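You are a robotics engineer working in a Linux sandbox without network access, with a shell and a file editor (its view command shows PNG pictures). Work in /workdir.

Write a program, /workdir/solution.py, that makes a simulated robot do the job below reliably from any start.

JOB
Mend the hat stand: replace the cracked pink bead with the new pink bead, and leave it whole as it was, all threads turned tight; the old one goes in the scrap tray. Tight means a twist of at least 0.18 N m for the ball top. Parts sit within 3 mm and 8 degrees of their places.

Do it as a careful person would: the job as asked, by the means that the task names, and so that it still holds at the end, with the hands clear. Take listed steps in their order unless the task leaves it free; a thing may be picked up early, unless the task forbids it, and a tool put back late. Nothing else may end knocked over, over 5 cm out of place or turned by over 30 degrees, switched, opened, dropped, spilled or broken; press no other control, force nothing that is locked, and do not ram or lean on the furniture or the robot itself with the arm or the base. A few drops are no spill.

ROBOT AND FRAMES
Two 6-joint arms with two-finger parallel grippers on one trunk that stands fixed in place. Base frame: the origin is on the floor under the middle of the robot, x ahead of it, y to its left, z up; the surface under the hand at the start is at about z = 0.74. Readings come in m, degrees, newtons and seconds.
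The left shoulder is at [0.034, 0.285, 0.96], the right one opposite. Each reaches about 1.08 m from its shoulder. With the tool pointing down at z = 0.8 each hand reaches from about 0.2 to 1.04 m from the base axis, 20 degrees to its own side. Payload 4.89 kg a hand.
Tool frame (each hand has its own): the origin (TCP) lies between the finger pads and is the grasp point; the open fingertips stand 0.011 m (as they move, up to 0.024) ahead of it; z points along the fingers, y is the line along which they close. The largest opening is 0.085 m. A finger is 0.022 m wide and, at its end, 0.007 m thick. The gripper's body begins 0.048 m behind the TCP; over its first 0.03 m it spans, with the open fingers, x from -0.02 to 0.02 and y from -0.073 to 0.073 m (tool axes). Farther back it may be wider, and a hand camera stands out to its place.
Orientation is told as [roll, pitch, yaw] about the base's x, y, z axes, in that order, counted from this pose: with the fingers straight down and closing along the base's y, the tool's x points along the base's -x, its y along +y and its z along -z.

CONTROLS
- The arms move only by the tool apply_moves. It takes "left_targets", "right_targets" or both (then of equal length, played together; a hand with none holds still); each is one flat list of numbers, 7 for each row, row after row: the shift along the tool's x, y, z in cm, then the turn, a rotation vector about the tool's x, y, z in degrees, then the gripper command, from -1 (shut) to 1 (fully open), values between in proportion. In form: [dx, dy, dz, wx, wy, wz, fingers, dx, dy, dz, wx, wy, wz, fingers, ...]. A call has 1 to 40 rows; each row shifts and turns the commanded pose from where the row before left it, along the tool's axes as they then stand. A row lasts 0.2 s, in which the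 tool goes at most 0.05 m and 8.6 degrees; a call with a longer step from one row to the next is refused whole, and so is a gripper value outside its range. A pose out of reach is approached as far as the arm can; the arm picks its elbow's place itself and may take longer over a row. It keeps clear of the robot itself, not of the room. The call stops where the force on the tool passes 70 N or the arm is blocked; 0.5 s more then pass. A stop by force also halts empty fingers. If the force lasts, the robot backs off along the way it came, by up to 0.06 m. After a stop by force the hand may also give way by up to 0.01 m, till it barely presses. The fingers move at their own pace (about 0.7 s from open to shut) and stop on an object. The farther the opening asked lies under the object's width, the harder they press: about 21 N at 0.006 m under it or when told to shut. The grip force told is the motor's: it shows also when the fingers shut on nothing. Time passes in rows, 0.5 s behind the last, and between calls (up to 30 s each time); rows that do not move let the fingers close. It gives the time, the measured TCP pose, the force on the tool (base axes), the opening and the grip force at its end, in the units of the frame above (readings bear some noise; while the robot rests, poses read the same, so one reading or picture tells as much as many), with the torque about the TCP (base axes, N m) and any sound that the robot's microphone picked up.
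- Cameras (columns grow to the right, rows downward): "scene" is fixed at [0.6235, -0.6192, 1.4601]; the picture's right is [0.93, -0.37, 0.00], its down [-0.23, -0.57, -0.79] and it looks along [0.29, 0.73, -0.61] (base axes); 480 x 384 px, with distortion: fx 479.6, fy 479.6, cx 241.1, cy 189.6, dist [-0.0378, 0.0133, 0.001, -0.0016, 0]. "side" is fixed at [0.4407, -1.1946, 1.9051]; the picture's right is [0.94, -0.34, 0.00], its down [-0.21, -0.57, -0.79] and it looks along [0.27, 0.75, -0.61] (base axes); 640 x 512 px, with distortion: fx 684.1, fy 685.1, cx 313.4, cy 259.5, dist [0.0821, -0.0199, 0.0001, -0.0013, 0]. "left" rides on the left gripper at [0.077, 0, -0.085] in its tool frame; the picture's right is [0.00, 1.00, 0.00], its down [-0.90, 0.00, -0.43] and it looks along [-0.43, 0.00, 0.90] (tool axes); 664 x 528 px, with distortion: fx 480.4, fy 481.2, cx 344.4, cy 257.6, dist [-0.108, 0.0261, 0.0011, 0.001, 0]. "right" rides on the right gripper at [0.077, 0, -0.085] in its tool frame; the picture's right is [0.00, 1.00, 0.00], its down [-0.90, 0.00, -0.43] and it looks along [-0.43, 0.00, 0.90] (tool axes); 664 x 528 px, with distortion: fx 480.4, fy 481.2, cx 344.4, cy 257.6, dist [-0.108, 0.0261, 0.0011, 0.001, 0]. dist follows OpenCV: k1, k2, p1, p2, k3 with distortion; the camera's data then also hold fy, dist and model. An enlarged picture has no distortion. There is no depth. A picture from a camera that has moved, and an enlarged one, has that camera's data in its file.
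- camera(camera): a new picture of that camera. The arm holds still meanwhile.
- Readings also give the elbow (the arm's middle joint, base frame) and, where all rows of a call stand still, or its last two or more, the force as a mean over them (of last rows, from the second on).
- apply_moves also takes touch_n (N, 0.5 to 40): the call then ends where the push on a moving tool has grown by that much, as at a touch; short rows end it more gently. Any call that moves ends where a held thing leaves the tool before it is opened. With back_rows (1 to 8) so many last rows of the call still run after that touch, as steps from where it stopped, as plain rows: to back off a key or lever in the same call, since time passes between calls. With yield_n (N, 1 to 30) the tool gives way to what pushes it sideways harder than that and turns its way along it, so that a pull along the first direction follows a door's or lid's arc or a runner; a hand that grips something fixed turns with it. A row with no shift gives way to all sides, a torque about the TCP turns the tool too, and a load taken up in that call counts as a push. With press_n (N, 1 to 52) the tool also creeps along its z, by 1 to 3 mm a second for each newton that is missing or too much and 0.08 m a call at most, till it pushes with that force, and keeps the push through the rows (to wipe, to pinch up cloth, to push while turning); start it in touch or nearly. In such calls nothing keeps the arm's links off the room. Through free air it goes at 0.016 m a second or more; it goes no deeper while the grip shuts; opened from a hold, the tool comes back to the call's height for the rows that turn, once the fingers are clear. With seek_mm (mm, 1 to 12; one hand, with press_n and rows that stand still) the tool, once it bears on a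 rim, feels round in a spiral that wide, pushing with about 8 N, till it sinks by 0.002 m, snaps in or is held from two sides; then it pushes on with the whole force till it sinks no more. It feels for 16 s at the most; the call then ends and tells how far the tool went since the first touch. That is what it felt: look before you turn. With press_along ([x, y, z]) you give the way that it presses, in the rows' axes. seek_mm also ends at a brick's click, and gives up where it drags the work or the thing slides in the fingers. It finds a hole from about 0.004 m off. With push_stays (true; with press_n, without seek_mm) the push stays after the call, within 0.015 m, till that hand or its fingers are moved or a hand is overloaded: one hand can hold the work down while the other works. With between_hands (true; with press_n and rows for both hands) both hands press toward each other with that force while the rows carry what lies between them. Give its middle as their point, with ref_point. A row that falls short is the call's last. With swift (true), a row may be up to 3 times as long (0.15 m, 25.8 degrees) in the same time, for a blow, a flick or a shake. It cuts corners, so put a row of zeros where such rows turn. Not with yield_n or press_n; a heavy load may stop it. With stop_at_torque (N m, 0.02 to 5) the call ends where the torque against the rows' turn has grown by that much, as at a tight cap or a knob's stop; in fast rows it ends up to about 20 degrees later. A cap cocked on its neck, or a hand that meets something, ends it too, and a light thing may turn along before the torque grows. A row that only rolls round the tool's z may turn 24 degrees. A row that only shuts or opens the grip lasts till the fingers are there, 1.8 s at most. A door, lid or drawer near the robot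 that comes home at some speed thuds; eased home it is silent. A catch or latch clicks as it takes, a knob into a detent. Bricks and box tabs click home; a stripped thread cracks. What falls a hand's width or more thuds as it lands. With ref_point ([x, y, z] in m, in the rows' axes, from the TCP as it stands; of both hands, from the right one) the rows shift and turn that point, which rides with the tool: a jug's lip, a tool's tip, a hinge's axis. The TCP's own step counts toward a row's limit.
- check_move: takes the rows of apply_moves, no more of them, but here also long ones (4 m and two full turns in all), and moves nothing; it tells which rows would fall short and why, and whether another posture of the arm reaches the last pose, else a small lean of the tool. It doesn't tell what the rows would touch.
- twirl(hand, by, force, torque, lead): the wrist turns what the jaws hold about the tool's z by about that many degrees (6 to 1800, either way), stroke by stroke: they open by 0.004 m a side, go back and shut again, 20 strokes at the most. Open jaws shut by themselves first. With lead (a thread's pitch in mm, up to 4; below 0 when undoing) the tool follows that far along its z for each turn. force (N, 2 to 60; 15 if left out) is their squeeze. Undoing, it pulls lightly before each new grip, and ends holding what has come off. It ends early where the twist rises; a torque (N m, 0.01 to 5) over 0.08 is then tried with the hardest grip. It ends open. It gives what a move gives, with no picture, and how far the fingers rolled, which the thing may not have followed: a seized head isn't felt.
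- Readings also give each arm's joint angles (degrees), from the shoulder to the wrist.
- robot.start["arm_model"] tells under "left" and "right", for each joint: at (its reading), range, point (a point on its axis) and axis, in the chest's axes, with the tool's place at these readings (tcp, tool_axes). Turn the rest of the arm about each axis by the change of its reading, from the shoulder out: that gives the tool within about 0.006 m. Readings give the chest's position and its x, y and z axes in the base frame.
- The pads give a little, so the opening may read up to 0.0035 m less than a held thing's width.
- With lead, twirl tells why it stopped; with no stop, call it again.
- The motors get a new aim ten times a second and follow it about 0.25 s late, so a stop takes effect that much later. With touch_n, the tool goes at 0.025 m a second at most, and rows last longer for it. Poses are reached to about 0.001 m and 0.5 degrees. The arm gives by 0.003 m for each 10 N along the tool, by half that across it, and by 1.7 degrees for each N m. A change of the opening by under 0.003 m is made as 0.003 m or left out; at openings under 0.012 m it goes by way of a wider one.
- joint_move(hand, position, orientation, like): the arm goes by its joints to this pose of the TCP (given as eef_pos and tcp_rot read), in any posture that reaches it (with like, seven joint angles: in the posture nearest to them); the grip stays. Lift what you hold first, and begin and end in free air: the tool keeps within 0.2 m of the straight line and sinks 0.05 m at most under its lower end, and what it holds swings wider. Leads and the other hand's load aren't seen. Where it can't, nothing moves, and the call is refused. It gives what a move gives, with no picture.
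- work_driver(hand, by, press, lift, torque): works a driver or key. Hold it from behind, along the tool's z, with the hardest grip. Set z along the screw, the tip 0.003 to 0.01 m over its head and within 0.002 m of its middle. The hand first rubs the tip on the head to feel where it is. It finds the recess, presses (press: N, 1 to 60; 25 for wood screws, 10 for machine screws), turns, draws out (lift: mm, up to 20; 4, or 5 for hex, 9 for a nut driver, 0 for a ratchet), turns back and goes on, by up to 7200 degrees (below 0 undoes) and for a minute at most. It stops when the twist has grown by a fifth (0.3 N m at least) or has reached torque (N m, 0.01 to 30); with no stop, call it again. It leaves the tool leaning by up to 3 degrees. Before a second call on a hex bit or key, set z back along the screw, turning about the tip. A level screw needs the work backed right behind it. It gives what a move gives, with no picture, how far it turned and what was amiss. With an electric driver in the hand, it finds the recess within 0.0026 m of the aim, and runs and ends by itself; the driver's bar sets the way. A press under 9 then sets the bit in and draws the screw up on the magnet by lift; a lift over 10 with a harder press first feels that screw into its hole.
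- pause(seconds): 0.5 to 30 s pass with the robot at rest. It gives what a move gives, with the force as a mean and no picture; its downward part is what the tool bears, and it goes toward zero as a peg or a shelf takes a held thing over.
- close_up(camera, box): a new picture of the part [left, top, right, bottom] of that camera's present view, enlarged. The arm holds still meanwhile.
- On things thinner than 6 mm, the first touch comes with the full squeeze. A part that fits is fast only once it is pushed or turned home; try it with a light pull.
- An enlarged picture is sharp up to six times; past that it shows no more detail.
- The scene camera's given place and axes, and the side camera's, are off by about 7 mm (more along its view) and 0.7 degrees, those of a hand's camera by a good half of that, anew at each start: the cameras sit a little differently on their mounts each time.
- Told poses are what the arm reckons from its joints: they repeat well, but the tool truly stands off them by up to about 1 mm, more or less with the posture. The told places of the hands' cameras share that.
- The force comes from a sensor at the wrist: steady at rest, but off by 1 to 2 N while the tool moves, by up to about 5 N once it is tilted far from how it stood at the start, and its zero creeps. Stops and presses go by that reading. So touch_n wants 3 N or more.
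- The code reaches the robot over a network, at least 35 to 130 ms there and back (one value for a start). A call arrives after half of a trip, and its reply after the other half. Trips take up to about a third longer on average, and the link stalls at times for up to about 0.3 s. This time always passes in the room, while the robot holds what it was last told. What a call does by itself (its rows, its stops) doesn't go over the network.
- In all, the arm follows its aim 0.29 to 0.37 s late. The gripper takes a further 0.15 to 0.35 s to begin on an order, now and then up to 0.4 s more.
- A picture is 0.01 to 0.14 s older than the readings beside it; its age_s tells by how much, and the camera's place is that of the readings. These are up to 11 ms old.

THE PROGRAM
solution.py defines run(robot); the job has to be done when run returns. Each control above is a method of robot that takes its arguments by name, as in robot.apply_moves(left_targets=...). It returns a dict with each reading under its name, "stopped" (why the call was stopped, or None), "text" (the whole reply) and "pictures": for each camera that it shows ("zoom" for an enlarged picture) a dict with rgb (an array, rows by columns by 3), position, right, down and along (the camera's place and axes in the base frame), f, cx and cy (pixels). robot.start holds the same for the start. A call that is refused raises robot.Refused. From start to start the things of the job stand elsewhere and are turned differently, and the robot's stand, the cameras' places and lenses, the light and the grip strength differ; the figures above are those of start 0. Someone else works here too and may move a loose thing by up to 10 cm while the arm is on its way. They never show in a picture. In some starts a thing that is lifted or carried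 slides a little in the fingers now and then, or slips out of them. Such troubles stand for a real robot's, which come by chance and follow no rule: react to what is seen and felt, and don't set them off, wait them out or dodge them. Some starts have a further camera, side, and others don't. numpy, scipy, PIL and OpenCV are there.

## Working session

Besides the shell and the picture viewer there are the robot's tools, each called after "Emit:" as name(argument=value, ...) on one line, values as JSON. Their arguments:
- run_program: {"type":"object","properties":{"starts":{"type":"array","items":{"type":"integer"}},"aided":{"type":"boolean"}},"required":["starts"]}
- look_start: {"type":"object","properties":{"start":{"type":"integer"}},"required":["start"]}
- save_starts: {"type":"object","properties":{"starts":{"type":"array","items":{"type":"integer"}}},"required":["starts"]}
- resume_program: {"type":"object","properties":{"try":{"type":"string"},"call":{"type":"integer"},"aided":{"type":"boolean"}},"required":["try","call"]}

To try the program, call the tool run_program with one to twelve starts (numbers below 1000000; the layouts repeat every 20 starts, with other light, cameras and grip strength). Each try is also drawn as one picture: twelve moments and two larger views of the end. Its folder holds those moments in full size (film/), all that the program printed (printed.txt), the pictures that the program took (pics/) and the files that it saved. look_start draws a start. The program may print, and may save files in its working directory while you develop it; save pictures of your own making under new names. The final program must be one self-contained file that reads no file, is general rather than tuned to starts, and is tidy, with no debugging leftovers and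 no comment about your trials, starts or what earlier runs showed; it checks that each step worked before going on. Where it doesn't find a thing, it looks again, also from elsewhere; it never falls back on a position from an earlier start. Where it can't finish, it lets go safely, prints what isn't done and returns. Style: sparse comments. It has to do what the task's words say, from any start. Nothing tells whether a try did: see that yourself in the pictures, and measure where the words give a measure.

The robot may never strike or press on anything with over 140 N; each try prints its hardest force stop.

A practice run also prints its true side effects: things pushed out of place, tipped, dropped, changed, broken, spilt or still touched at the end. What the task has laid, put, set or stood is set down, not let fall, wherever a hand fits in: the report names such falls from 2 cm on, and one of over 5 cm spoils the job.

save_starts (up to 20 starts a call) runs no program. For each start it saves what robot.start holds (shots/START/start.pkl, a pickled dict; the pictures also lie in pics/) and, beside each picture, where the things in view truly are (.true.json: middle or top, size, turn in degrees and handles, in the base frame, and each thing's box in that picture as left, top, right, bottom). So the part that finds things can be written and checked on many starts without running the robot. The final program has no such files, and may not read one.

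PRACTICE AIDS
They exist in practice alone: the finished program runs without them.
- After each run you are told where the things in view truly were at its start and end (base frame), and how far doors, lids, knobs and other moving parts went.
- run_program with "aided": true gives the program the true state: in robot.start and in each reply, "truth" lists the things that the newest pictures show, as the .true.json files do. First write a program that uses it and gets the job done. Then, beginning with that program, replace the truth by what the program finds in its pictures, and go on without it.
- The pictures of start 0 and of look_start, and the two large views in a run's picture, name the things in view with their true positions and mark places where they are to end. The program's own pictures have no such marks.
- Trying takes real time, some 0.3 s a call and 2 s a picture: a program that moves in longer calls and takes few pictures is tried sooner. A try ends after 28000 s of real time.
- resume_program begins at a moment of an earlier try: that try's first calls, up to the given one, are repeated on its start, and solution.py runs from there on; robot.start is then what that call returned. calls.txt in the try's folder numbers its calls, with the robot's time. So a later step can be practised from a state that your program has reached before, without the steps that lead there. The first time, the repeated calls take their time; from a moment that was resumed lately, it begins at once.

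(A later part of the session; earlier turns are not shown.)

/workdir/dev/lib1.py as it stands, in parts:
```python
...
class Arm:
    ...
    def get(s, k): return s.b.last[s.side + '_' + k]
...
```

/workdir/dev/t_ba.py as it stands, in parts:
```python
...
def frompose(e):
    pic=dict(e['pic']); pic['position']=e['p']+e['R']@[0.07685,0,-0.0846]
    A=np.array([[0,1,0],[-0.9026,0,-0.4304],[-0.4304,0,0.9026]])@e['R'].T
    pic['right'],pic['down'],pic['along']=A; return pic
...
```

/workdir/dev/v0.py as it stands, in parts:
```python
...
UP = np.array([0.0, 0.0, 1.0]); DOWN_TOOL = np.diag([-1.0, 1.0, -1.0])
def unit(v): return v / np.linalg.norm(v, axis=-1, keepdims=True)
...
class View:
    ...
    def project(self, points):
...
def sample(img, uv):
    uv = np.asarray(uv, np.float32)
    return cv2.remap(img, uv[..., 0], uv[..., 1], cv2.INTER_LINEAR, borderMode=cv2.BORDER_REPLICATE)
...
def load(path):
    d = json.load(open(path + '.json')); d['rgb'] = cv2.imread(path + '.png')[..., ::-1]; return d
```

View /workdir/my/a.png

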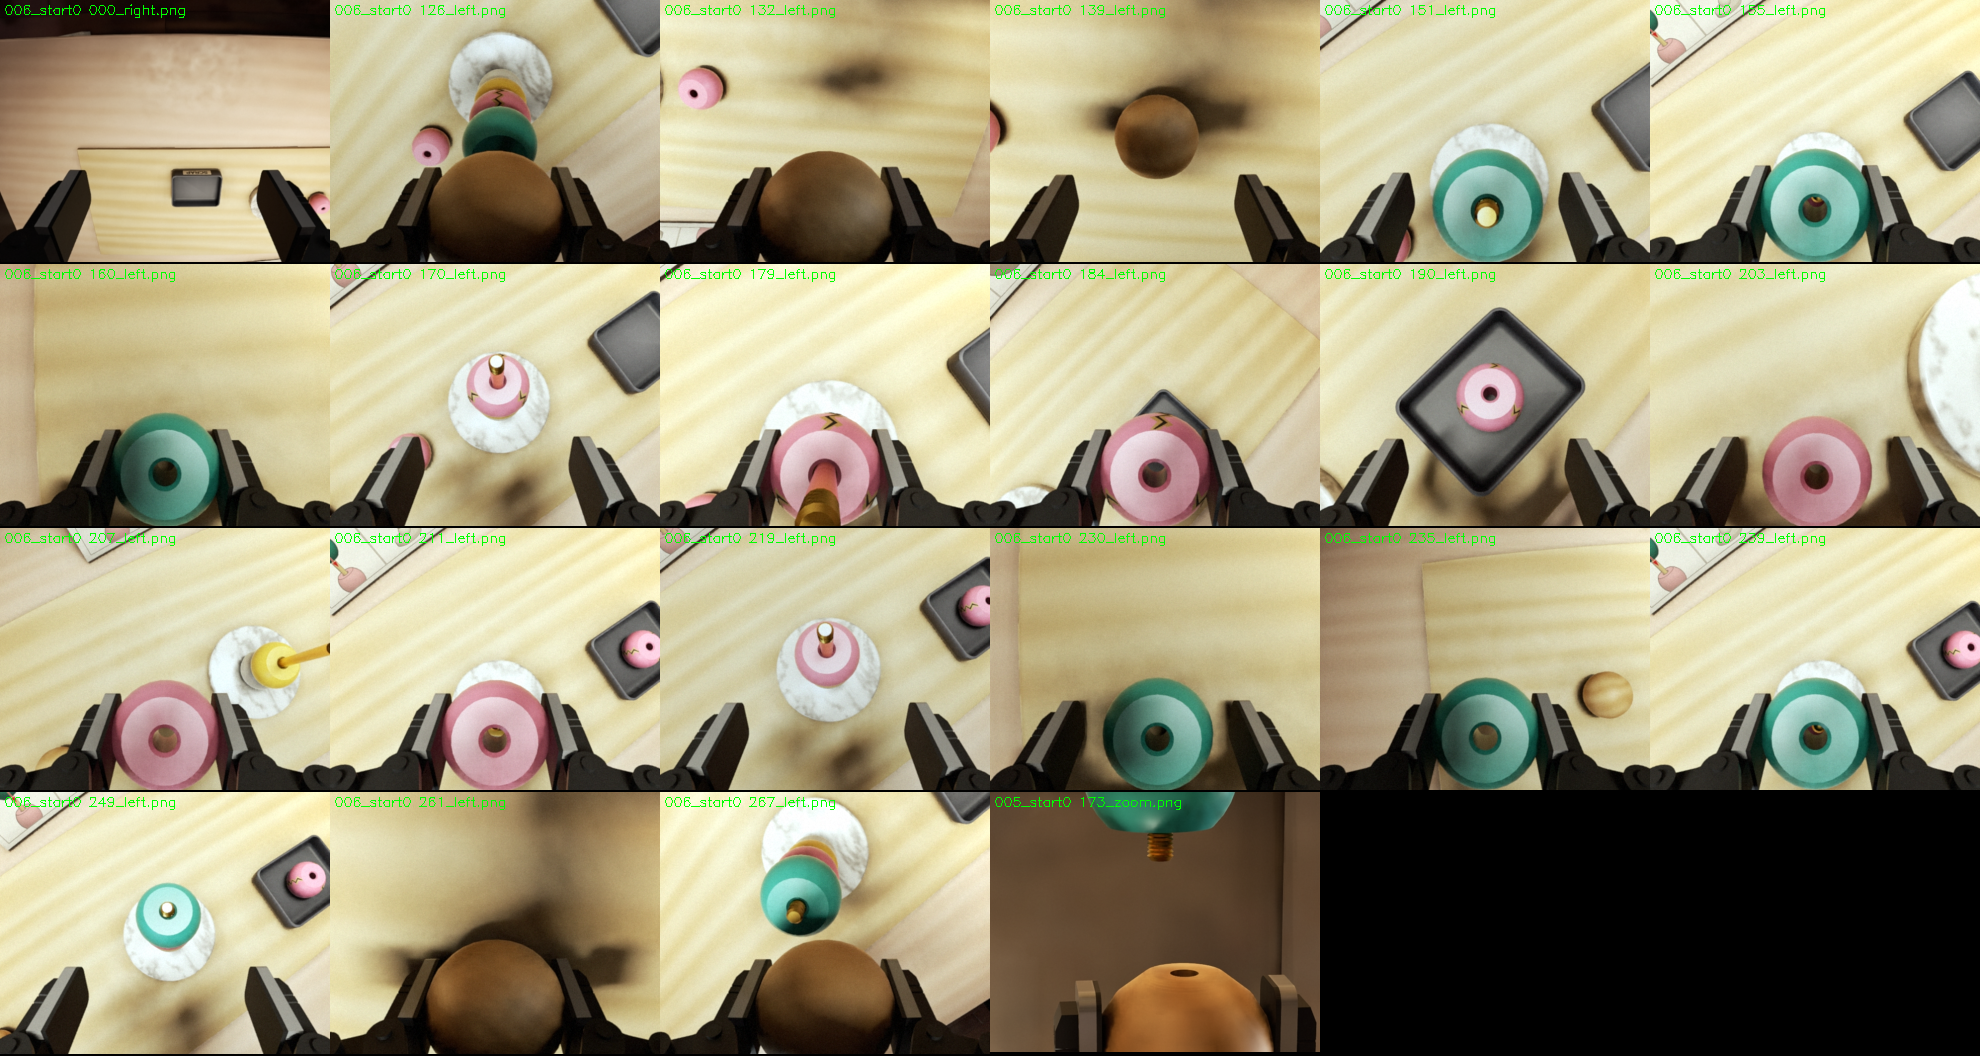

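```bash
cd /workdir && cat > dev/t_prof.py <<'EOF'
import sys,glob; sys.path.insert(0,'dev')
from v0 import *
exec(open('dev/t_ba.py').read().split('def frompose')[1].split('out={}')[0].join(['def frompose','']))
ba=pickle.load(open('my/ba.pkl','rb'))
ims=[]
def plane(v,o,ex,ey,S=8000,W=0.07,H=0.14):
    a,b=np.meshgrid(np.arange(-W/2,W/2,1/S),np.arange(-H/2,H/2,1/S))
    im=sample(v.rgb,v.project(o+a[...,None]*ex+b[...,None]*ey)); im=(255*(im/255)**0.7).astype(np.uint8).copy()
    for k in range(-35,36,5): cv2.line(im,(int((W/2+k/1000)*S),0),(int((W/2+k/1000)*S),im.shape[0]),(0,0,255) if k%10==0 else (150,150,255),1)
    for k in range(-70,71,10): cv2.line(im,(0,int((H/2+k/1000)*S)),(im.shape[1],int((H/2+k/1000)*S)),(0,0,255),1)
    return im
for f in list(ba)[:2]:
    L=pickle.load(open(f,'rb')); x=ba[f]; v=View(frompose(L[2]),x[:6]); c=x[6:9]
    ex=unit(np.cross(c-v.eye,UP)); ims.append(plane(v,c-UP*0.0365,ex,-UP))
    print(np.degrees(np.arcsin(unit(v.eye-c)[2])))
z=load('runs/005_start0/pics/173_zoom'); im=cv2.resize(z['rgb'][::-1,::-1],None,fx=1.3,fy=1.3)
c=np.zeros((ims[0].shape[0],im.shape[1],3),np.uint8); c[:im.shape[0]]=im
cv2.imwrite('my/a.png',np.hstack(ims+[c])[...,::-1])
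EOF
python dev/t_prof.py
```

```text
27.378904928248787
28.04863318181434
```

View /workdir/my/a.png

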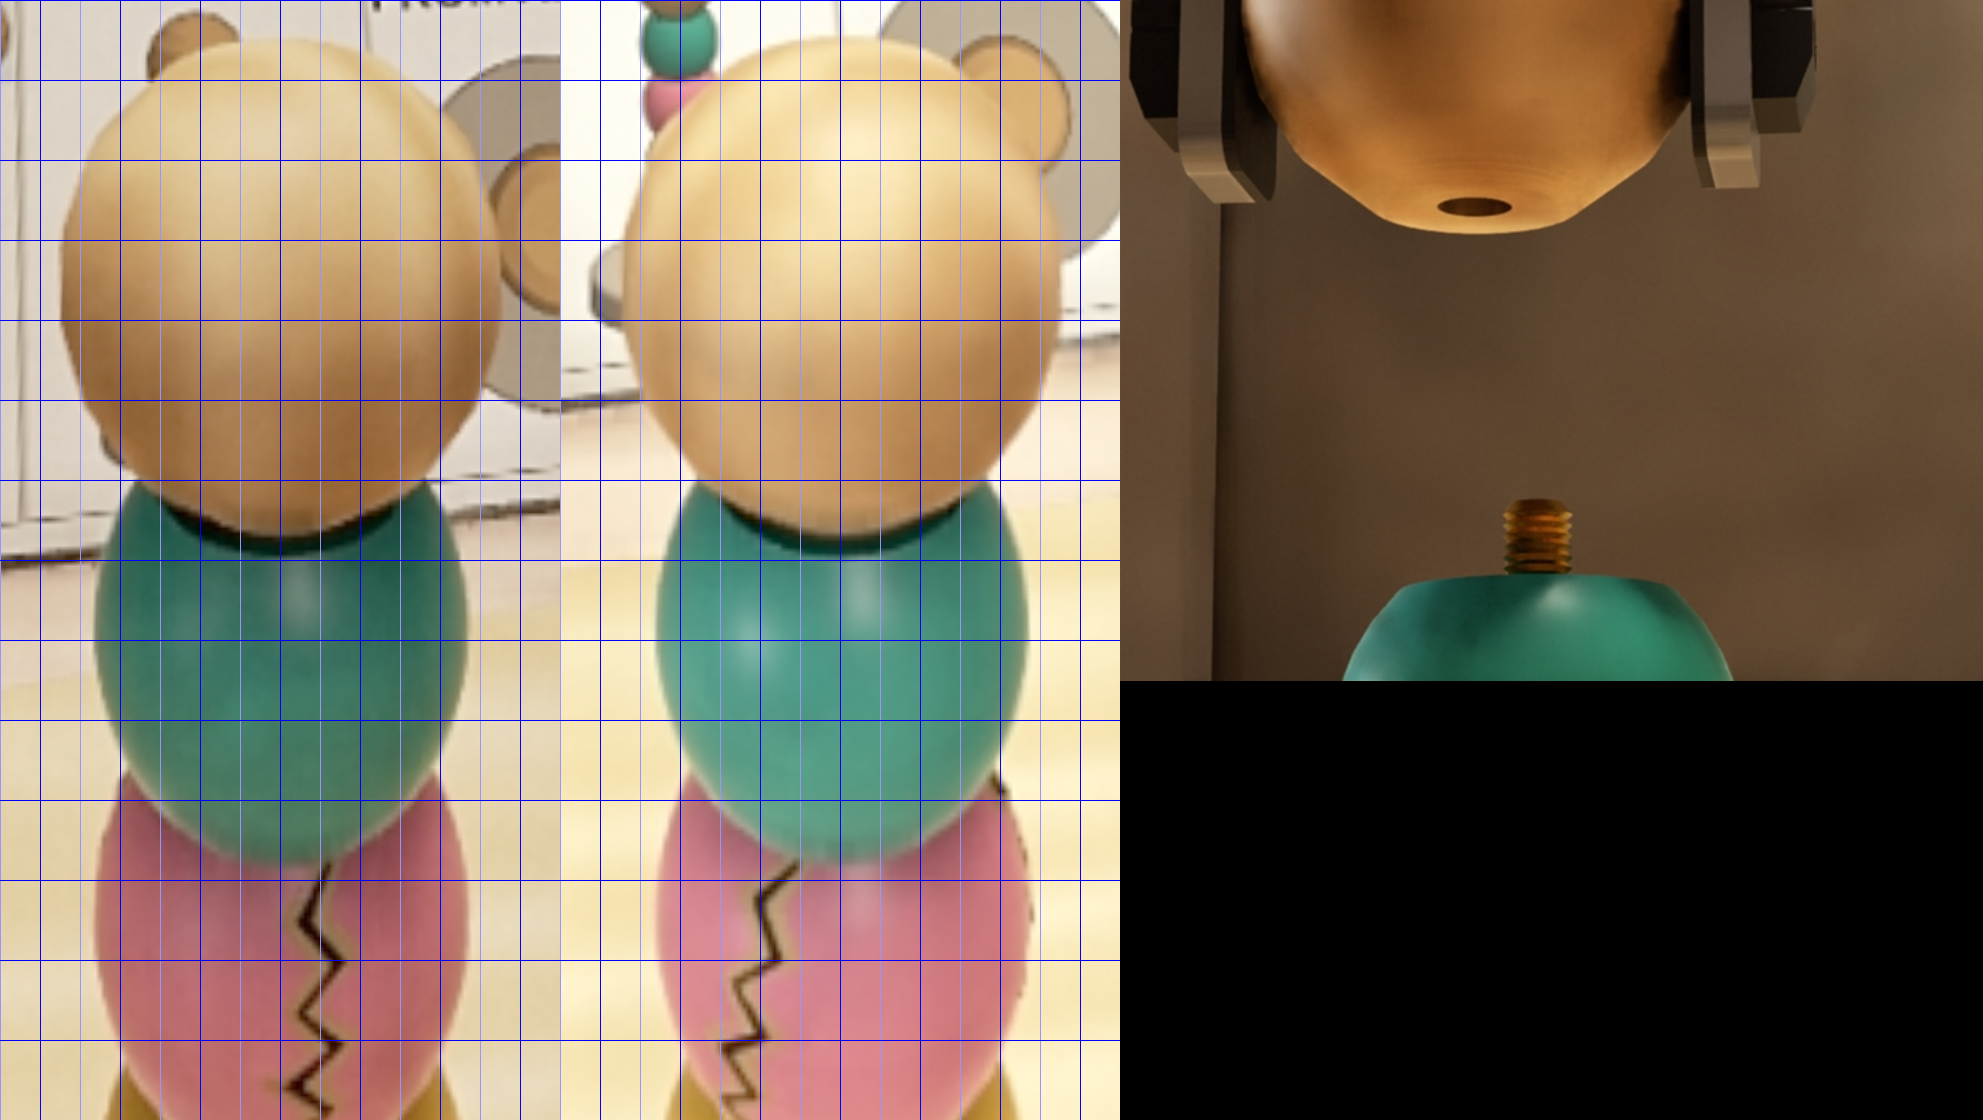

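```bash
cd /workdir && cat > dev/t_told2.py <<'EOF'
import sys,glob; sys.path.insert(0,'dev')
from v0 import *
np.set_printoptions(precision=2,suppress=True,linewidth=200)
A0=np.array([[0,1,0],[-0.9026,0,-0.4304],[-0.4304,0,0.9026]])
for f in sorted(glob.glob('runs/007*/log.pkl')):
    L=pickle.load(open(f,'rb'))[2:]
    if not L: continue
    d=np.array([e['pic']['position']-e['p']-e['R']@[0.07685,0,-0.0846] for e in L])*1000
    w=np.array([Rot.from_matrix(np.array([e['pic'][k] for k in ('right','down','along')]).T@A0@e['R'].T).as_rotvec(degrees=True) for e in L])
    wt=np.array([e['R'].T@x for e,x in zip(L,w)])
    print(f[9:16],d.mean(0),d.std(0),'rot world',w.mean(0),w.std(0),'rot tool',wt.mean(0),wt.std(0))
EOF
python dev/t_told2.py; python - <<'EOF'
import pickle,numpy as np
d=pickle.load(open('/workdir/shots/7/start.pkl','rb'))
print({k:v for k,v in d.items() if k not in('pictures','text','truth')})
for s in range(20):
    import json,glob
    T={}
    for f in glob.glob(f'/workdir/shots/{s}/pics/*.true.json'):
        for o in json.load(open(f))['things']: T[o['name']]=o
    g=lambda n:T[n]['centre'][:2] if n in T else None
    print(s,'stand',g('hat stand foot'),'new',g('pink bead'),'tray',g('scrap tray'),T['scrap tray']['yaw'],'board',g('mending board'),T['mending board']['size'][:2],T['mending board']['yaw'],'leaf',g('hat stand leaflet'),[n for n in T if n not in ('hat stand foot','white bead','yellow bead','cracked pink bead','teal bead','ball top','pink bead','scrap','scrap tray','mending board','hat stand leaflet')])
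EOF
```

```text
start21 [-0.27 -0.    0.04] [0.17 0.14 0.13] rot world [ 0.    0.01 -0.04] [0.03 0.03 0.03] rot tool [0.01 0.   0.04] [0.03 0.03 0.03]
start25 [ 0.28 -0.26  0.01] [0.13 0.19 0.13] rot world [ 0.02  0.01 -0.06] [0.03 0.03 0.03] rot tool [-0.   -0.    0.06] [0.03 0.04 0.03]
start27 [-0.23  0.45  0.1 ] [0.14 0.15 0.12] rot world [-0.11 -0.05  0.2 ] [0.03 0.03 0.03] rot tool [-0.01  0.02 -0.2 ] [0.08 0.09 0.03]
start29 [-0.14 -0.38 -0.03] [0.13 0.2  0.14] rot world [-0.02 -0.07 -0.06] [0.03 0.02 0.03] rot tool [0.02 0.01 0.06] [0.04 0.06 0.02]
start30 [-1.   -0.66 -0.09] [0.16 0.18 0.11] rot world [-0.01  0.07 -0.02] [0.03 0.04 0.03] rot tool [-0.01 -0.01  0.01] [0.04 0.07 0.03]
start32 [-0.2   1.26 -0.1 ] [0.11 0.17 0.11] rot world [0.06 0.03 0.03] [0.01 0.04 0.02] rot tool [ 0.02 -0.   -0.01] [0.06 0.04 0.04]
start35 [ 1.16 -0.04 -0.09] [0.16 0.15 0.16] rot world [-0.03  0.04  0.03] [0.03 0.03 0.03] rot tool [-0.01 -0.01 -0.03] [0.03 0.06 0.02]
start38 [-0.24  0.23  0.12] [0.1  0.12 0.13] rot world [-0.06 -0.06 -0.08] [0.03 0.04 0.03] rot tool [-0.03  0.04  0.06] [0.07 0.07 0.04]
start39 [-0.03  0.21  0.11] [0.1  0.15 0.14] rot world [-0.02 -0.03 -0.06] [0.02 0.01 0.04] rot tool [-0.01  0.01  0.05] [0.04 0.03 0.04]
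{'stopped': None, 'clock': 0.0, 'left_eef_pos': [0.6342, 0.3521, 1.0979], 'left_tcp_rot': [-0.1, 0.0, 0.1], 'left_force': [0.1, 0.2, -0.1], 'left_torque': [-0.03, 0.03, 0.0], 'left_width': 0.0852, 'left_gripper_force': 0.2, 'left_joint angles': [-6.7, 9.8, 0.0, 85.8, 95.6, 89.9, -6.6], 'left_elbow': [0.133, 0.4209, 1.3791], 'right_eef_pos': [0.5742, -0.2428, 1.1403], 'right_tcp_rot': [0.0, 0.0, -0.1], 'right_force': [0.1, 0.3, 0.0], 'right_torque': [-0.04, 0.0, 0.01], 'right_width': 0.0852, 'right_gripper_force': 0.2, 'right_joint angles': [4.8, 4.8, 0.0, 85.4, 90.2, 90.0, 4.8], 'right_elbow': [0.0941, -0.4101, 1.384], 'chest position': [0.0002, -0.0001, 0.96], 'chest axes': [[1.0, -0.0002, 0.0], [0.0002, 1.0, 0.0], [0.0, 0.0, 1.0]], 'arm_model': {'left': {'at': [-6.69, 9.82, 0.01, 85.84, 95.62, 89.93, -6.63], 'range': [[-170.0, 170.0], [-95.0, 112.0], [0.0, 0.0], [2.0, 164.0], [-66.0, 273.0], [-170.0, 170.0], [-175.0, 175.0]], 'point': [[0.06, 0.42, 0.0], [0.0761, 0.2829, 0.0], [0.0761, 0.2829, 0.0], [0.1328, 0.4215, 0.4188], [0.5202, 0.467, 0.3801], [0.535, 0.3408, 0.3801], [0.6343, 0.3524, 0.2801]], 'axis': [[0.0, 0.0, -1.0], [-0.1166, 0.9932, 0.0], [0.0, 0.0, 0.0], [-0.1166, 0.9932, 0.0], [0.1166, -0.9932, 0.0], [0.9932, 0.1166, -0.0007], [0.0005, 0.0013, 1.0]], 'slides': [False, False, False, False, False, False, False], 'tcp': [0.6342, 0.3522, 0.138], 'tool_axes': [[-1.0, -0.0011, 0.0005], [-0.0011, 1.0, -0.0013], [-0.0005, -0.0013, -1.0]]}, 'right': {'at': [4.79, 4.75, 0.0, 85.44, 90.19, 90.04, 4.83], 'range': [[-170.0, 170.0], [-95.0, 112.0], [0.0, 0.0], [2.0, 164.0], [-66.0, 273.0], [-170.0, 170.0], [-175.0, 175.0]], 'point': [[0.06, -0.42, 0.0], [0.0485, -0.2825, 0.0], [0.0485, -0.2825, 0.0], [0.0945, -0.4101, 0.4235], [0.4851, -0.3774, 0.4222], [0.4745, -0.2508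, 0.4222], [0.5742, -0.2425, 0.3222]], 'axis': [[0.0, 0.0, 1.0], [-0.0835, 0.9965, 0.0], [0.0, 0.0, 0.0], [-0.0835, 0.9965, 0.0], [0.0835, -0.9965, 0.0], [-0.9965, -0.0835, 0.0001], [0.0, -0.0008, -1.0]], 'slides': [False, False, False, False, False, False, False], 'tcp': [0.5742, -0.2426, 0.1801], 'tool_axes': [[-1.0, 0.0007, 0.0], [0.0007, 1.0, -0.0008], [0.0, -0.0008, -1.0]]}}}Traceback (most recent call last):
  File "<stdin>", line 10, in <module>
KeyError: 'mending board'
```

```bash
cd /workdir && python - <<'EOF'
import pickle,numpy as np,json,glob
LAY={}
for s in range(20):
    T={}
    for f in glob.glob(f'/workdir/shots/{s}/pics/*.true.json'):
        for o in json.load(open(f))['things']: T[o['name']]=o
    LAY[s]=T
    g=lambda n:T[n]['centre'][:2] if n in T else None
    d=pickle.load(open(f'/workdir/shots/{s}/start.pkl','rb'))
    print(s,'stand',g('hat stand foot'),'new',g('pink bead'),'tray',g('scrap tray'),T['scrap tray']['yaw'],'board',g('mending board'),T.get('mending board',{}).get('size'),T.get('mending board',{}).get('yaw'),'leaf',g('hat stand leaflet'),np.round(d['left_eef_pos'],2),np.round(d['right_eef_pos'],2),[n for n in T if n not in ('hat stand foot','white bead','yellow bead','cracked pink bead','teal bead','ball top','pink bead','scrap','scrap tray','mending board','hat stand leaflet')])
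pickle.dump(LAY,open('my/lay.pkl','wb'))
EOF
```

```text
0 stand [0.856, 0.073] new [0.863, 0.187] tray [0.813, -0.116] -90.0 board None None None leaf None [0.53 0.19 1.09] [ 0.53 -0.17  1.1 ] []Traceback (most recent call last):
  File "<stdin>", line 10, in <module>
KeyError: 'scrap tray'
```

```bash
cd /workdir && python - <<'EOF'
import pickle,numpy as np,json,glob
LAY={}
for s in range(20):
    T={}
    for f in glob.glob(f'/workdir/shots/{s}/pics/*.true.json'):
        for o in json.load(open(f))['things']: T[o['name']]=o
    for f in glob.glob(f'/workdir/runs/007_start{s+20}/log.pkl'): T.update(pickle.load(open(f,'rb'))[-1]['truth'])
    LAY[s]=T
    g=lambda n:T[n].get('centre',T[n].get('top'))[:2] if n in T else None
    d=pickle.load(open(f'/workdir/shots/{s}/start.pkl','rb'))
    print(s,'stand',g('hat stand foot'),'new',g('pink bead'),'tray',g('scrap'),T.get('scrap',{}).get('yaw'),'board',g('mending board'),T.get('mending board',{}).get('size'),T.get('mending board',{}).get('yaw'),'leaf',g('hat stand leaflet'),np.round(d['left_eef_pos'],2),np.round(d['right_eef_pos'],2),[n for n in T if n not in ('hat stand foot','white bead','yellow bead','cracked pink bead','teal bead','ball top','pink bead','scrap','scrap tray','mending board','hat stand leaflet')])
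pickle.dump(LAY,open('my/lay.pkl','wb'))
EOF
```

```text
0 stand [0.856, 0.073] new [0.863, 0.187] tray [0.813, -0.116] -90.0 board None None None leaf None [0.53 0.19 1.09] [ 0.53 -0.17  1.1 ] []
1 stand [0.871, 0.159] new [0.741, 0.054] tray [0.819, -0.079] -87.0 board [0.888, 0.125] [0.92, 0.35, 0.009] -87.0 leaf [1.205, 0.188] [0.67 0.44 1.1 ] [ 0.53 -0.19  1.08] []
2 stand [0.856, -0.053] new [0.872, 0.12] tray [0.834, -0.21] -84.0 board None None None leaf None [0.62 0.24 1.09] [ 0.63 -0.34  1.09] []
3 stand [0.897, -0.105] new [0.781, 0.16] tray [0.754, -0.002] -178.0 board None None None leaf None [0.53 0.2  1.16] [ 0.5  -0.25  1.11] []
4 stand [0.889, -0.099] new [0.769, -0.117] tray [0.813, -0.296] -92.0 board None None None leaf None [0.62 0.18 1.09] [ 0.58 -0.31  1.08] []
5 stand [0.835, 0.108] new [0.883, 0.236] tray [0.803, -0.066] -91.0 board [0.886, 0.133] [0.92, 0.35, 0.009] -91.0 leaf [1.231, 0.137] [0.61 0.33 1.1 ] [ 0.54 -0.13  1.13] []
6 stand [0.88, 0.087] new [0.864, 0.321] tray [0.825, -0.097] -83.0 board None None None leaf None [0.54 0.24 1.08] [ 0.58 -0.21  1.08] []
7 stand [0.798, 0.043] new [0.759, 0.27] tray [0.773, -0.182] -91.0 board [0.856, 0.017] [0.92, 0.35, 0.009] -91.0 leaf [1.204, 0.127] [0.63 0.35 1.1 ] [ 0.57 -0.24  1.14] []
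8 stand [0.848, 0.05] new [0.939, 0.243] tray [0.879, -0.181] -89.0 board None None None leaf None [0.58 0.3  1.09] [ 0.54 -0.16  1.12] []
9 stand [0.818, 0.035] new [0.689, -0.003] tray [0.777, -0.19] -88.0 board [0.851, 0.012] [0.92, 0.35, 0.009] -88.0 leaf [1.159, 0.104] [0.58 0.24 1.06] [ 0.53 -0.19  1.07] []
10 stand [0.793, -0.07] new [0.837, 0.153] tray [0.754, -0.217] -94.0 board [0.848, -0.024] [0.92, 0.35, 0.009] -94.0 leaf [1.179, 0.086] [0.55 0.1  1.11] [ 0.47 -0.31  1.16] []
11 stand [0.844, 0.053] new [0.873, 0.216] tray [0.876, -0.083] -149.0 board None None None leaf None [0.58 0.21 1.08] [ 0.5  -0.25  1.09] []
12 stand [0.755, -0.005] new [0.759, 0.245] tray [0.749, -0.189] -86.0 board [0.816, 0.016] [0.92, 0.35, 0.009] -86.0 leaf [1.138, 0.08] [0.54 0.16 1.07] [ 0.68 -0.37  1.06] []
13 stand [0.849, 0.093] new [0.745, 0.225] tray [0.782, -0.077] -94.0 board None None None leaf None [0.52 0.33 1.07] [ 0.54 -0.15  1.14] []
14 stand [0.876, 0.102] new [0.787, 0.253] tray [0.857, -0.056] -94.0 board None None None leaf None [0.57 0.28 1.06] [ 0.52 -0.2   1.13] []
15 stand [0.807, -0.011] new [0.824, 0.099] tray [0.794, -0.159] -87.0 board [0.865, 0.044] [0.92, 0.35, 0.009] -87.0 leaf None [0.53 0.18 1.11] [ 0.52 -0.21  1.08] []
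16 stand [0.908, 0.192] new [0.989, 0.302] tray [0.865, -0.043] -97.0 board None None None leaf None [0.61 0.33 1.09] [ 0.54 -0.14  1.06] []
17 stand [0.861, -0.058] new [0.844, 0.225] tray [0.865, -0.202] -93.0 board None None None leaf None [0.52 0.2  1.16] [ 0.57 -0.39  1.14] []
18 stand [0.785, 0.175] new [0.743, 0.305] tray [0.753, -0.088] -84.0 board [0.812, 0.119] [0.92, 0.35, 0.009] -84.0 leaf [1.162, 0.023] [0.5  0.32 1.15] [ 0.57 -0.18  1.07] []
19 stand [0.811, 0.078] new [0.698, 0.126] tray [0.756, -0.123] -94.0 board [0.848, 0.072] [0.92, 0.35, 0.009] -94.0 leaf [1.176, 0.098] [0.49 0.27 1.15] [ 0.61 -0.23  1.13] []
```

```bash
cd /workdir && cat > dev/a_core.py <<'EOF'
"""Mend the hat stand: swap its cracked pink bead for the new one and screw the ball top tight again."""
import itertools

import cv2
import numpy as np
from scipy.ndimage import gaussian_filter1d
from scipy.spatial.transform import Rotation

UP = np.array([0.0, 0.0, 1.0])
TOOL_DOWN = np.diag([-1.0, 1.0, -1.0])


def norm(v):
    return np.linalg.norm(v, axis=-1)


def unit(v):
    return v / np.maximum(norm(v), 1e-12)[..., None]


def wrap(angle):
    return (angle + 180) % 360 - 180


def heading(angle):
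    return np.array([np.cos(np.radians(angle)), np.sin(np.radians(angle)), 0.0])


def bearing(v):
    return np.degrees(np.arctan2(v[1], v[0]))


def orient(yaw, pitch=0.0, roll=0.0):
    return Rotation.from_euler("xyz", [roll, pitch, yaw], degrees=True).as_matrix() @ TOOL_DOWN


def spin(vector):
    return Rotation.from_rotvec(vector).as_matrix()


def circle(axis, count):
    """Unit vectors all round an axis, or round each of many axes."""
    first = unit(np.cross(axis, [0.13, 0.99, 0.05]))[..., None, :]
    angles = np.linspace(0, 2 * np.pi, count, endpoint=False)[:, None]
    return np.cos(angles) * first + np.sin(angles) * np.cross(axis[..., None, :], first)


def sample(image, uv):
    flat = np.asarray(uv, np.float32).reshape(-1, 2)
    padded = np.resize(flat, (len(flat) // 1024 + 1, 1024, 2))
    values = cv2.remap(image, padded, None, cv2.INTER_LINEAR, borderMode=cv2.BORDER_REPLICATE)
    return values.reshape(-1, *image.shape[2:])[:len(flat)].reshape(np.shape(uv)[:-1] + image.shape[2:])


class View:
    """A picture with its camera's place, and a mask of what the robot's own hand hides."""

    def __init__(self, picture, eye=None, axes=None):
        self.rgb = cv2.GaussianBlur(picture["rgb"].astype(np.float32), (0, 0), 0.6)
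        self.eye = np.array(picture["position"] if eye is None else eye, float)
        self.axes = np.array([picture[k] for k in ("right", "down", "along")] if axes is None else axes, float)
        self.focal = np.array([picture["f"], picture.get("fy", picture["f"])])
        self.middle = np.array([picture["cx"], picture["cy"]])
        self.dist = np.array(picture.get("dist", np.zeros(5)), float)
        self.open = np.zeros(self.rgb.shape[:2], np.float32)
        self.open[3:-3, 3:-3] = 1

    def project(self, points):
        q = (points - self.eye) @ self.axes.T
        x, y = (np.clip(q[..., k] / np.maximum(q[..., 2], 1e-3), -1.5, 1.5) for k in (0, 1))
        k1, k2, p1, p2, _ = self.dist
        r2 = x * x + y * y
        gain = 1 + k1 * r2 + k2 * r2 * r2
        u = x * gain + 2 * p1 * x * y + p2 * (r2 + 2 * x * x)
        v = y * gain + p1 * (r2 + 2 * y * y) + 2 * p2 * x * y
        return np.stack([u, v], -1) * self.focal + self.middle

    def ray(self, uv):
        flat = ((np.asarray(uv, float) - self.middle) / self.focal).reshape(-1, 1, 2)
        xy = cv2.undistortPoints(flat, np.eye(3), self.dist).reshape(np.shape(uv))
        return unit(np.concatenate([xy, np.ones_like(xy[..., :1])], -1) @ self.axes)

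    def shows(self, points):
        return sample(self.open, self.project(points)) > 0.5

    def hide(self, points):
        hull = cv2.convexHull(np.round(self.project(points)).astype(np.int32))
        cv2.fillConvexPoly(self.open, hull, 0)


def find_edges(image, uv, outward, span, rising=False):
    """The strongest edge across each contour point, and its contrast."""
    steps = np.arange(-span - 2, span + 2.01, 0.5)
    line = uv[:, None] + outward[:, None] * steps[:, None]
    aside = outward[:, None, ::-1] * [1, -1]
    profile = sum(sample(image, line + k * aside) for k in (-1.2, 0, 1.2)) / 3
    slope = gaussian_filter1d(profile, 2.0, axis=1, order=1, mode="nearest")
    power = slope.sum(-1) if rising else norm(slope)
    level = norm(gaussian_filter1d(profile, 3.0, axis=1, mode="nearest")) + 40
    best = 4 + np.argmax((power / level * (1 - 0.5 * (steps / (span + 2)) ** 2))[:, 4:-4], axis=1)
    index = np.arange(len(uv))
    before, peak, after = (power[index, best + k] for k in (-1, 0, 1))
    shift = np.clip(0.5 * (before - after) / np.minimum(before - 2 * peak + after, -1e-9), -1, 1)
    return uv + outward * (steps[best] + 0.5 * shift)[:, None], peak / level[index, best]


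def fit(views, contour, place, turn, leeway, spans, rising=False):
    """Shift and turn a model until its contour lies on the pictures' edges.

    contour(view, place, turn) gives points and the normals of their planes of sight; leeway is
    the doubt in the first place and turn. Returns place, turn and the share of the contour found.
    """
    moved, prior, share = np.zeros(6), np.diag(1 / np.square(leeway)), 0.0
    for span in spans:
        rows, gaps, contrasts = [], [], []
        for view in views:
            points, normals = contour(view, place, turn)
            seen = view.shows(points)
            if seen.sum() < 8:
                continue
            points, normals = points[seen], normals[seen]
            uv = view.project(points)
            edges, contrast = find_edges(view.rgb, uv, unit(view.project(points + 1e-4 * normals) - uv), span, rising)
            scale = view.focal[0] / norm(points - view.eye)
            rows.append(np.c_[normals, np.cross(points - place, normals)] * scale[:, None])
            gaps.append((view.ray(edges) * normals).sum(1) * view.focal[0])
            contrasts.append(contrast)
        if not rows:
            return place, turn, 0.0
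        rows, gaps, contrasts = (np.concatenate(a) for a in (rows, gaps, contrasts))
        step = np.zeros(6)
        for width in np.geomspace(span, max(span / 5, 0.6), 8):
            weights = np.clip(contrasts / 0.01, 0, 1) / (1 + ((gaps - rows @ step) / width) ** 2) ** 2 / width ** 2
            step = np.linalg.solve(rows.T * weights @ rows + prior, rows.T @ (weights * gaps) - prior @ moved)
        share = np.mean((np.abs(gaps - rows @ step) < 1.0) & (contrasts > 0.004))
        place, turn, moved = place + step[:3], spin(step[3:]) @ turn, moved + step
    return place, turn, share


def silhouette(view, shape, centre, axis, count=64):
    """Outline of a convex turned shape, given as rings (height, radius)."""
    far, sight = norm(centre - view.eye), unit(centre - view.eye)
    normals = across = circle(sight, count)
    for _ in range(3):
        along = normals @ axis
        radial = normals - np.outer(along, axis)
        extent = np.outer(along, shape[:, 0]) + np.outer(norm(radial), shape[:, 1])
        sine = np.minimum(extent.max(1, keepdims=True) / far, 0.9)
        normals = np.sqrt(1 - sine ** 2) * across - sine * sight
    rings = shape[extent.argmax(1)]
    return centre + rings[:, :1] * axis + rings[:, 1:] * unit(radial), normals


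def lines(view, points, tangents):
    return points, unit(np.cross(tangents, points - view.eye))


def rim(view, centre, axis, radius, count):
    spokes = circle(axis, count)
    return lines(view, centre + radius * spokes, np.cross(axis, spokes))


def join(parts):
    return tuple(np.concatenate(a) for a in zip(*parts))


def finger_edges(view, place, turn, width):
    """Straight edges of the two open finger pads."""
    ends = [((-11.1, 0, 2), (-11.1, 0, -20), 12), ((-5, 0, 11.4), (6, 0, 11.4), 10),
            ((9.5, 1, 9.7), (9.5, 5, 9.7), 8), ((11, 6.3, 6), (11, 6.3, 2), 5)]
    parts = []
    for side, (first, last, count) in itertools.product((1, -1), ends):
        local = (np.linspace(first, last, count) / 1000 + [0, width / 2, 0]) * [1, side, 1]
        points = place + local @ turn.T
        normals = lines(view, points, points[-1] - points[0])[1]
        inside = place + turn @ [0, side * (width / 2 + 0.003), -0.005]
        parts.append((points, normals * np.sign(normals @ (view.eye - inside))[:, None]))
    return join(parts)
EOF
cat > dev/data.py <<'EOF'
import sys,glob,json,pickle; sys.path.insert(0,'dev')
from a_core import *
np.set_printoptions(precision=2,suppress=True,linewidth=200)
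A0=np.array([[0,1,0],[-0.9026,0,-0.4304],[-0.4304,0,0.9026]]); E0=np.array([0.07685,0,-0.0846])
def load(path):
    d = json.load(open(path + '.json')); d['rgb'] = cv2.imread(path + '.png')[..., ::-1]; return d
def mount(pics,w=0.0851):
    pic=dict(pics[0],rgb=np.mean([p['rgb'] for p in pics],0)); v=View(pic,E0,A0)
    p,T,s=fit([v],lambda v,p,T:finger_edges(v,p,T,w),np.zeros(3),np.eye(3),[0.003]*3+[0.004]*3,(35,14,6,3),True)
    return (E0-p)@T,A0@T,s
def hview(pic,p,R,m): return View(pic,p+R@m[0],m[1]@R.T)
def pose_of(pic):
    R=np.array([pic[k] for k in ('right','down','along')]).T@A0; return np.array(pic['position'])-R@E0,R
def logs():
    for f in sorted(glob.glob('runs/007*/log.pkl')):
        L=pickle.load(open(f,'rb'))
        M={s:mount([e['pic'] for e in L if e['side']==s],L[0]['w']) for s in ('left','right')}
        for e in L: e['v']=hview(e['pic'],e['p'],e['R'],M[e['side']]); e['share']=M[e['side']][2]
        yield f[9:16],L
def draw(v,pts,col=(0,255,0),im=None):
    im=v.rgb.astype(np.uint8).copy() if im is None else im
    for u in v.project(pts): cv2.circle(im,tuple(np.round(u).astype(int)),1,col,-1)
    return im
def mont(ims,cols,w=400,out='my/a.png'):
    ims=[cv2.resize(i,(w,int(w*ims[0].shape[0]/ims[0].shape[1])),interpolation=cv2.INTER_AREA) for i in ims]
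    while len(ims)%cols: ims.append(ims[0]*0)
    cv2.imwrite(out,np.vstack([np.hstack(ims[i:i+cols]) for i in range(0,len(ims),cols)])[...,::-1])
EOF
cat > dev/t_shape.py <<'EOF'
from data import *
import matplotlib; matplotlib.use('Agg')
EOF
python -c "import matplotlib" 2>&1 | tail -1
cat > dev/t_shape.py <<'EOF'
from data import *
t=np.radians(np.arange(-90,91,3)); SPH=np.c_[np.sin(t),np.cos(t)]*0.0275
z=np.linspace(-0.018,0.018,13); BEAD=np.c_[z,0.0232-0.0062*(z/0.018)**2]
rb=[];rt=[]
for name,L in logs():
    print(name,[round(L[i]['share'],2) for i in (0,1)],end=' ')
    if len(L)<12: print(); continue
    c0=np.array(L[-1]['truth']['ball top']['centre']); V=[e['v'] for e in L[2:]]
    c,_,s=fit(V,lambda v,p,T:silhouette(v,SPH,p,UP),c0,np.eye(3),[0.01]*3+[1e-6]*3,(12,5,3))
    print((c-c0)*1000,c[2].round(4),round(s,2),end=' ')
    for v in V:
        P,N=silhouette(v,SPH,c,UP,180); uv=v.project(P); e,k=find_edges(v.rgb,uv,unit(v.project(P+1e-4*N)-uv),5)
        rb+=list(np.c_[np.degrees(np.arcsin(N[:,2])),(v.ray(e)*N).sum(1)*norm(P-v.eye)*1000][k>0.01])
    def teal(v,p,T):
        P,N=silhouette(v,BEAD,p,UP,128); ok=norm(np.cross(unit(P-v.eye),c-v.eye))>0.029; return P[ok],N[ok]
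    V=[V[i] for i in (0,1,9)]
    ct,_,s=fit(V,teal,c-UP*0.0435,np.eye(3),[0.01]*3+[1e-6]*3,(6,3)); print((ct-c)*1000,round(s,2))
    for v in V:
        P,N=teal(v,ct,None); uv=v.project(P); e,k=find_edges(v.rgb,uv,unit(v.project(P+1e-4*N)-uv),5)
        rt+=list(np.c_[np.degrees(np.arcsin(N[:,2])),(v.ray(e)*N).sum(1)*norm(P-v.eye)*1000][k>0.01])
for r in (np.array(rb),np.array(rt)):
    print(' '.join(f"{a}:{np.median(r[abs(r[:,0]-a)<2,1]):.2f}" for a in range(-80,81,4) if (abs(r[:,0]-a)<2).sum()>10))
EOF
python dev/t_shape.py
```

```text
ModuleNotFoundError: No module named 'matplotlib'
start21 [np.float64(1.0), np.float64(1.0)] [ 0.05 -0.02  0.02] 0.937 0.81 [  0.18  -0.11 -41.97] 0.79
start23 [np.float64(1.0), np.float64(1.0)] 
start25 [np.float64(1.0), np.float64(1.0)] [-0.4   0.37 -0.42] 0.9366 0.9 [  0.01  -0.03 -42.07] 0.86
start27 [np.float64(1.0), np.float64(1.0)] [ 0.63  0.42 -0.57] 0.9364 0.9 [  0.77  -0.29 -43.47] 0.79
start29 [np.float64(1.0), np.float64(1.0)] [-0.07  0.55 -0.07] 0.9369 0.81 [ -0.13   0.33 -41.99] 0.65
start30 [np.float64(1.0), np.float64(1.0)] [ 0.89 -0.61 -0.8 ] 0.9362 0.81 [ -1.1   -0.65 -40.53] 0.63
start32 [np.float64(1.0), np.float64(1.0)] [-0.14 -0.6   0.23] 0.9372 0.64 [ -0.26  -0.13 -39.93] 0.65
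start34 [np.float64(1.0), np.float64(1.0)] 
start35 [np.float64(1.0), np.float64(1.0)] [ 0.03  0.05 -0.62] 0.9364 0.85 [  0.56   0.02 -42.86] 0.78
start36 [np.float64(1.0), np.float64(1.0)] 
start38 [np.float64(1.0), np.float64(1.0)] [-0.45 -0.04 -0.79] 0.9362 0.76 [  1.61  -0.14 -44.13] 0.72
start39 [np.float64(1.0), np.float64(1.0)] [0.28 0.93 0.35] 0.9374 0.86 [  1.19  -0.63 -43.43] 0.83
-56:0.10 -52:0.00 -48:0.04 -44:0.24 -40:0.20 -36:0.13 -32:-0.03 -28:-0.00 -24:0.26 -20:0.23 -16:0.08 -12:0.20 -8:0.07 -4:-0.09 0:-0.21 4:-0.04 8:0.05 12:0.00 16:-0.17 20:-0.24 24:-0.01 28:0.18 32:0.21 36:0.11 40:-0.04 44:-0.17 48:-0.17 52:0.04 56:0.06 60:-0.13 64:-0.26 68:-0.46
-48:-0.23 -44:-0.30 -40:-0.13 -36:-0.01 -32:0.23 -28:0.35 -24:-0.08 -20:0.16 -16:0.00 -12:0.00 -8:0.00 -4:-0.00 0:-0.12 4:-0.22 8:-0.27 12:-0.33 16:-0.45 20:-0.56 24:-0.73
```

```bash
cd /workdir && cat > dev/t_shape2.py <<'EOF'
from data import *
from scipy.optimize import least_squares
t=np.radians(np.arange(-90,91,3)); SPH=np.c_[np.sin(t),np.cos(t)]*0.0275
z=np.linspace(-0.018,0.018,13); BEAD=np.c_[z,0.0232-0.0062*(z/0.018)**2]
rt=[]
for name,L in logs():
    if len(L)<12: continue
    c0=np.array(L[-1]['truth']['ball top']['centre']); V=[e['v'] for e in L[2:]]
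    c,_,s=fit(V,lambda v,p,T:silhouette(v,SPH,p,UP),c0,np.eye(3),[0.01]*3+[1e-6]*3,(12,5,3))
    ct=c-UP*0.0436
    for v in [V[i] for i in (0,1,2,3,4,5,6,9)]:
        P,N=silhouette(v,BEAD,ct,UP,180); ok=norm(np.cross(unit(P-v.eye),c-v.eye))>0.029; P,N=P[ok],N[ok]
        if len(P)<3: continue
        uv=v.project(P); e,k=find_edges(v.rgb,uv,unit(v.project(P+1e-4*N)-uv),6)
        rt+=list(np.c_[np.degrees(np.arcsin(N[:,2])),((v.ray(e)*N).sum(1)*norm(P-v.eye)+((P-ct)*N).sum(1))*1000][k>0.01])
r=np.array(rt); A=np.array([a for a in range(-80,81,4) if (abs(r[:,0]-a)<2).sum()>10]); H=np.array([np.median(r[abs(r[:,0]-a)<2,1]) for a in A])
print(dict(zip(A.tolist(),H.round(2).tolist())))
zz=np.linspace(-18,18,13)
def h(q): return (np.outer(np.sin(np.radians(A)),zz+q[2])+np.outer(np.cos(np.radians(A)),np.sqrt(q[0]**2-(q[0]**2-q[1]**2)*(zz/18)**2))).max(1)
o=least_squares(lambda q:h(q)-H,[23,17,0]); print(o.x,o.fun)
# top views
ims=[]
m=mount([load('runs/006_start0/pics/000_left'),load('runs/006_start0/pics/007_left')]); print(m)
for n,c in ((249,[0.856,0.073,0.893]),(230,None),(203,None),(239,None)):
    pic=load(f'runs/006_start0/pics/{n}_left'); p,R=pose_of(pic); v=hview(pic,p,R,m)
    c=np.array(c) if c else p+R[:,2]*0.006
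    B=np.c_[zz,np.sqrt(o.x[0]**2-(o.x[0]**2-o.x[1]**2)*(zz/18)**2)]/1000
    c,_,s=fit([v],lambda v,p,T:silhouette(v,B,p,UP),c,np.eye(3),[0.01]*3+[1e-6]*3,(15,8,3)); print(n,c*1000,R.T@(c-p)*1000,s)
    rr=np.arange(3,24,0.1)/1000; prof=np.array([np.median(sample(v.rgb,v.project(c+UP*0.018+circle(UP,90)*x)),0) for x in rr]); g=norm(np.gradient(prof,axis=0))
    print('   edges',[(round(rr[i]*1000,1),round(float(g[i]),1)) for i in range(1,len(g)-1) if g[i]>g[i-1] and g[i]>=g[i+1] and g[i]>2.5])
EOF
python dev/t_shape2.py
```

```text
{-48: 23.35, -44: 23.44, -40: 23.47, -36: 23.39, -32: 23.38, -28: 23.32, -24: 22.92, -20: 23.14, -16: 23.1, -12: 22.96, -8: 22.83, -4: 22.97, 0: 23.05, 4: 23.09, 8: 23.11, 12: 23.22, 16: 23.29, 20: 23.33, 24: 23.47, 28: 23.56}
[23.05 15.68  0.42] [ 0.21  0.05 -0.12 -0.05 -0.18 -0.13  0.16 -0.06 -0.08  0.06  0.18  0.03 -0.01 -0.03  0.02 -0.03 -0.04  0.04 -0.05  0.02]
(array([ 0.07,  0.  , -0.07]), array([[-0.  ,  1.  , -0.  ],
       [-0.9 , -0.  , -0.43],
       [-0.43,  0.  ,  0.9 ]]), np.float64(0.9375))
249 [854.69  71.35 893.73] [ 2.44  0.41 83.8 ] 0.921875
   edges [(np.float64(3.7), 15.5), (np.float64(3.9), 15.6), (np.float64(4.4), 8.4), (np.float64(4.7), 10.3), (np.float64(5.1), 7.1), (np.float64(5.8), 24.7), (np.float64(15.7), 14.8), (np.float64(20.0), 6.1), (np.float64(20.7), 14.5)]
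230 [855.28 471.5  767.69] [0.32 0.99 5.52] 0.9298245614035088
   edges [(np.float64(4.0), 6.3), (np.float64(4.3), 7.9), (np.float64(5.0), 3.0), (np.float64(5.8), 21.8), (np.float64(15.7), 15.0), (np.float64(18.0), 3.1), (np.float64(18.5), 3.4), (np.float64(19.2), 2.8), (np.float64(19.6), 3.9), (np.float64(20.1), 3.8), (np.float64(20.7), 4.9), (np.float64(21.0), 5.3), (np.float64(21.3), 5.5), (np.float64(21.7), 3.1)]
203 [861.98 187.13 767.96] [-0.68  0.63  5.45] 0.8928571428571429
   edges [(np.float64(4.5), 19.4), (np.float64(5.8), 15.7), (np.float64(15.6), 16.4), (np.float64(17.9), 3.3), (np.float64(18.2), 4.0), (np.float64(18.6), 3.6), (np.float64(19.0), 5.1), (np.float64(19.6), 3.1), (np.float64(20.3), 3.4), (np.float64(20.6), 2.6), (np.float64(20.9), 3.2), (np.float64(21.6), 3.4), (np.float64(23.1), 2.6), (np.float64(23.6), 3.0)]
239 [856.39  71.7  948.04] [-0.53  0.03  7.25] 0.8064516129032258
   edges [(np.float64(3.4), 3.1), (np.float64(3.7), 2.6), (np.float64(4.3), 12.3), (np.float64(4.6), 12.4), (np.float64(5.9), 25.9), (np.float64(15.7), 23.4), (np.float64(18.0), 2.9), (np.float64(18.4), 2.7), (np.float64(18.6), 2.7), (np.float64(19.2), 2.7), (np.float64(20.3), 3.9), (np.float64(21.0), 6.7), (np.float64(21.3), 7.4), (np.float64(21.6), 8.2), (np.float64(22.1), 6.0), (np.float64(22.6), 6.5), (np.float64(22.9), 4.4), (np.float64(23.2), 2.8), (np.float64(23.7), 3.6)]
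```

```bash
cd /workdir && cat > dev/t_col.py <<'EOF'
from data import *
def chroma(rgb): l=np.log(rgb+10); return np.stack([l[...,0]-l[...,1],l[...,2]-l[...,1],l.mean(-1)],-1)
S=500; can=[np.full((S,S,3),255,np.uint8) for _ in range(2)]
col=dict(teal=(0,150,130),pink=(255,0,160),new=(255,120,220),yellow=(220,200,0),ball=(150,70,0),board=(120,200,60),table=(255,120,60),tray=(0,0,0),foot=(120,120,255))
rng=np.random.default_rng(0)
for name,L in logs():
    T=L[-1]['truth']; g=lambda n:np.array(T[n]['centre'])
    for e in L[:2]+L[2::2]:
        v=e['v']; C=chroma(v.rgb); ref=np.median(C[:330].reshape(-1,3),0)
        bd=T['mending board']; u=heading(bd['yaw']); w=heading(bd['yaw']+90); B=g('mending board')+UP*0.005
        pts={}
        for k,n,r in (('teal','teal bead',0.018),('pink','cracked pink bead',0.018),('new','pink bead',0.018),('yellow','yellow bead',0.018),('ball','ball top',0.024),('tray','scrap tray',0.03)):
            if n in T:
                P=g(n)+unit(rng.normal(size=(40,3)))*r*([1,1,0.1] if k=='tray' else 1)
                if k in('teal','pink','yellow'): P=P[norm(np.cross(unit(P-v.eye),g(n)+UP*(0.0436 if k=='teal' else 0.036)-v.eye))>0.031]
                if k in('new','tray'): P=P[np.min([norm(np.cross(unit(P-v.eye),g('ball top')-UP*z-v.eye)) for z in (0,0.04,0.08,0.12)],0)>0.035]
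                pts[k]=P
        for k,P in (('board',B+np.outer(rng.uniform(-.44,.44,80),u)+np.outer(rng.uniform(-.16,.16,80),w)),('table',B+np.outer(rng.uniform(-.4,.4,40),u)-np.outer(rng.uniform(.2,.3,40),w*np.sign(w[0])))):
            for n,r in (('scrap tray',0.085),('pink bead',0.04),('white bead',0.075),('cracked pink bead',0.05),('ball top',0.05)):
                if n in T: P=P[norm(np.cross(unit(P-v.eye),g(n)-v.eye))>r]
            pts[k]=P
        for k,P in pts.items():
            if len(P)==0: continue
            uv=v.project(P); ok=v.shows(P)&((uv[:,1]<330)|(abs(uv[:,0]-344)<110))
            if not ok.any(): continue
            for c in sample(C,uv[ok]):
                for im,o in zip(can,(0*ref,ref)):
                    cv2.circle(im,(int((c[0]-o[0])*300+S/2),int(S/2-(c[1]-o[1])*300-(100 if o is not ref else 0))),1,col[k],-1)
for im,oy in zip(can,(100,0)):
    for k in range(-8,9): cv2.line(im,(S//2+k*30,S-8),(S//2+k*30,S),(0,0,0),1); cv2.line(im,(0,S//2-oy+k*30),(8,S//2-oy+k*30),(0,0,0),1)
    cv2.line(im,(S//2,0),(S//2,S),(180,180,180),1); cv2.line(im,(0,S//2-oy),(S,S//2-oy),(180,180,180),1)
cv2.imwrite('my/a.png',cv2.resize(np.hstack(can),None,fx=1.8,fy=1.8)[...,::-1])
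EOF
python dev/t_col.py
```

```text
Traceback (most recent call last):
  File "/workdir/dev/t_col.py", line 10, in <module>
    bd=T['mending board']; u=heading(bd['yaw']); w=heading(bd['yaw']+90); B=g('mending board')+UP*0.005
       ~^^^^^^^^^^^^^^^^^
KeyError: 'mending board'
```

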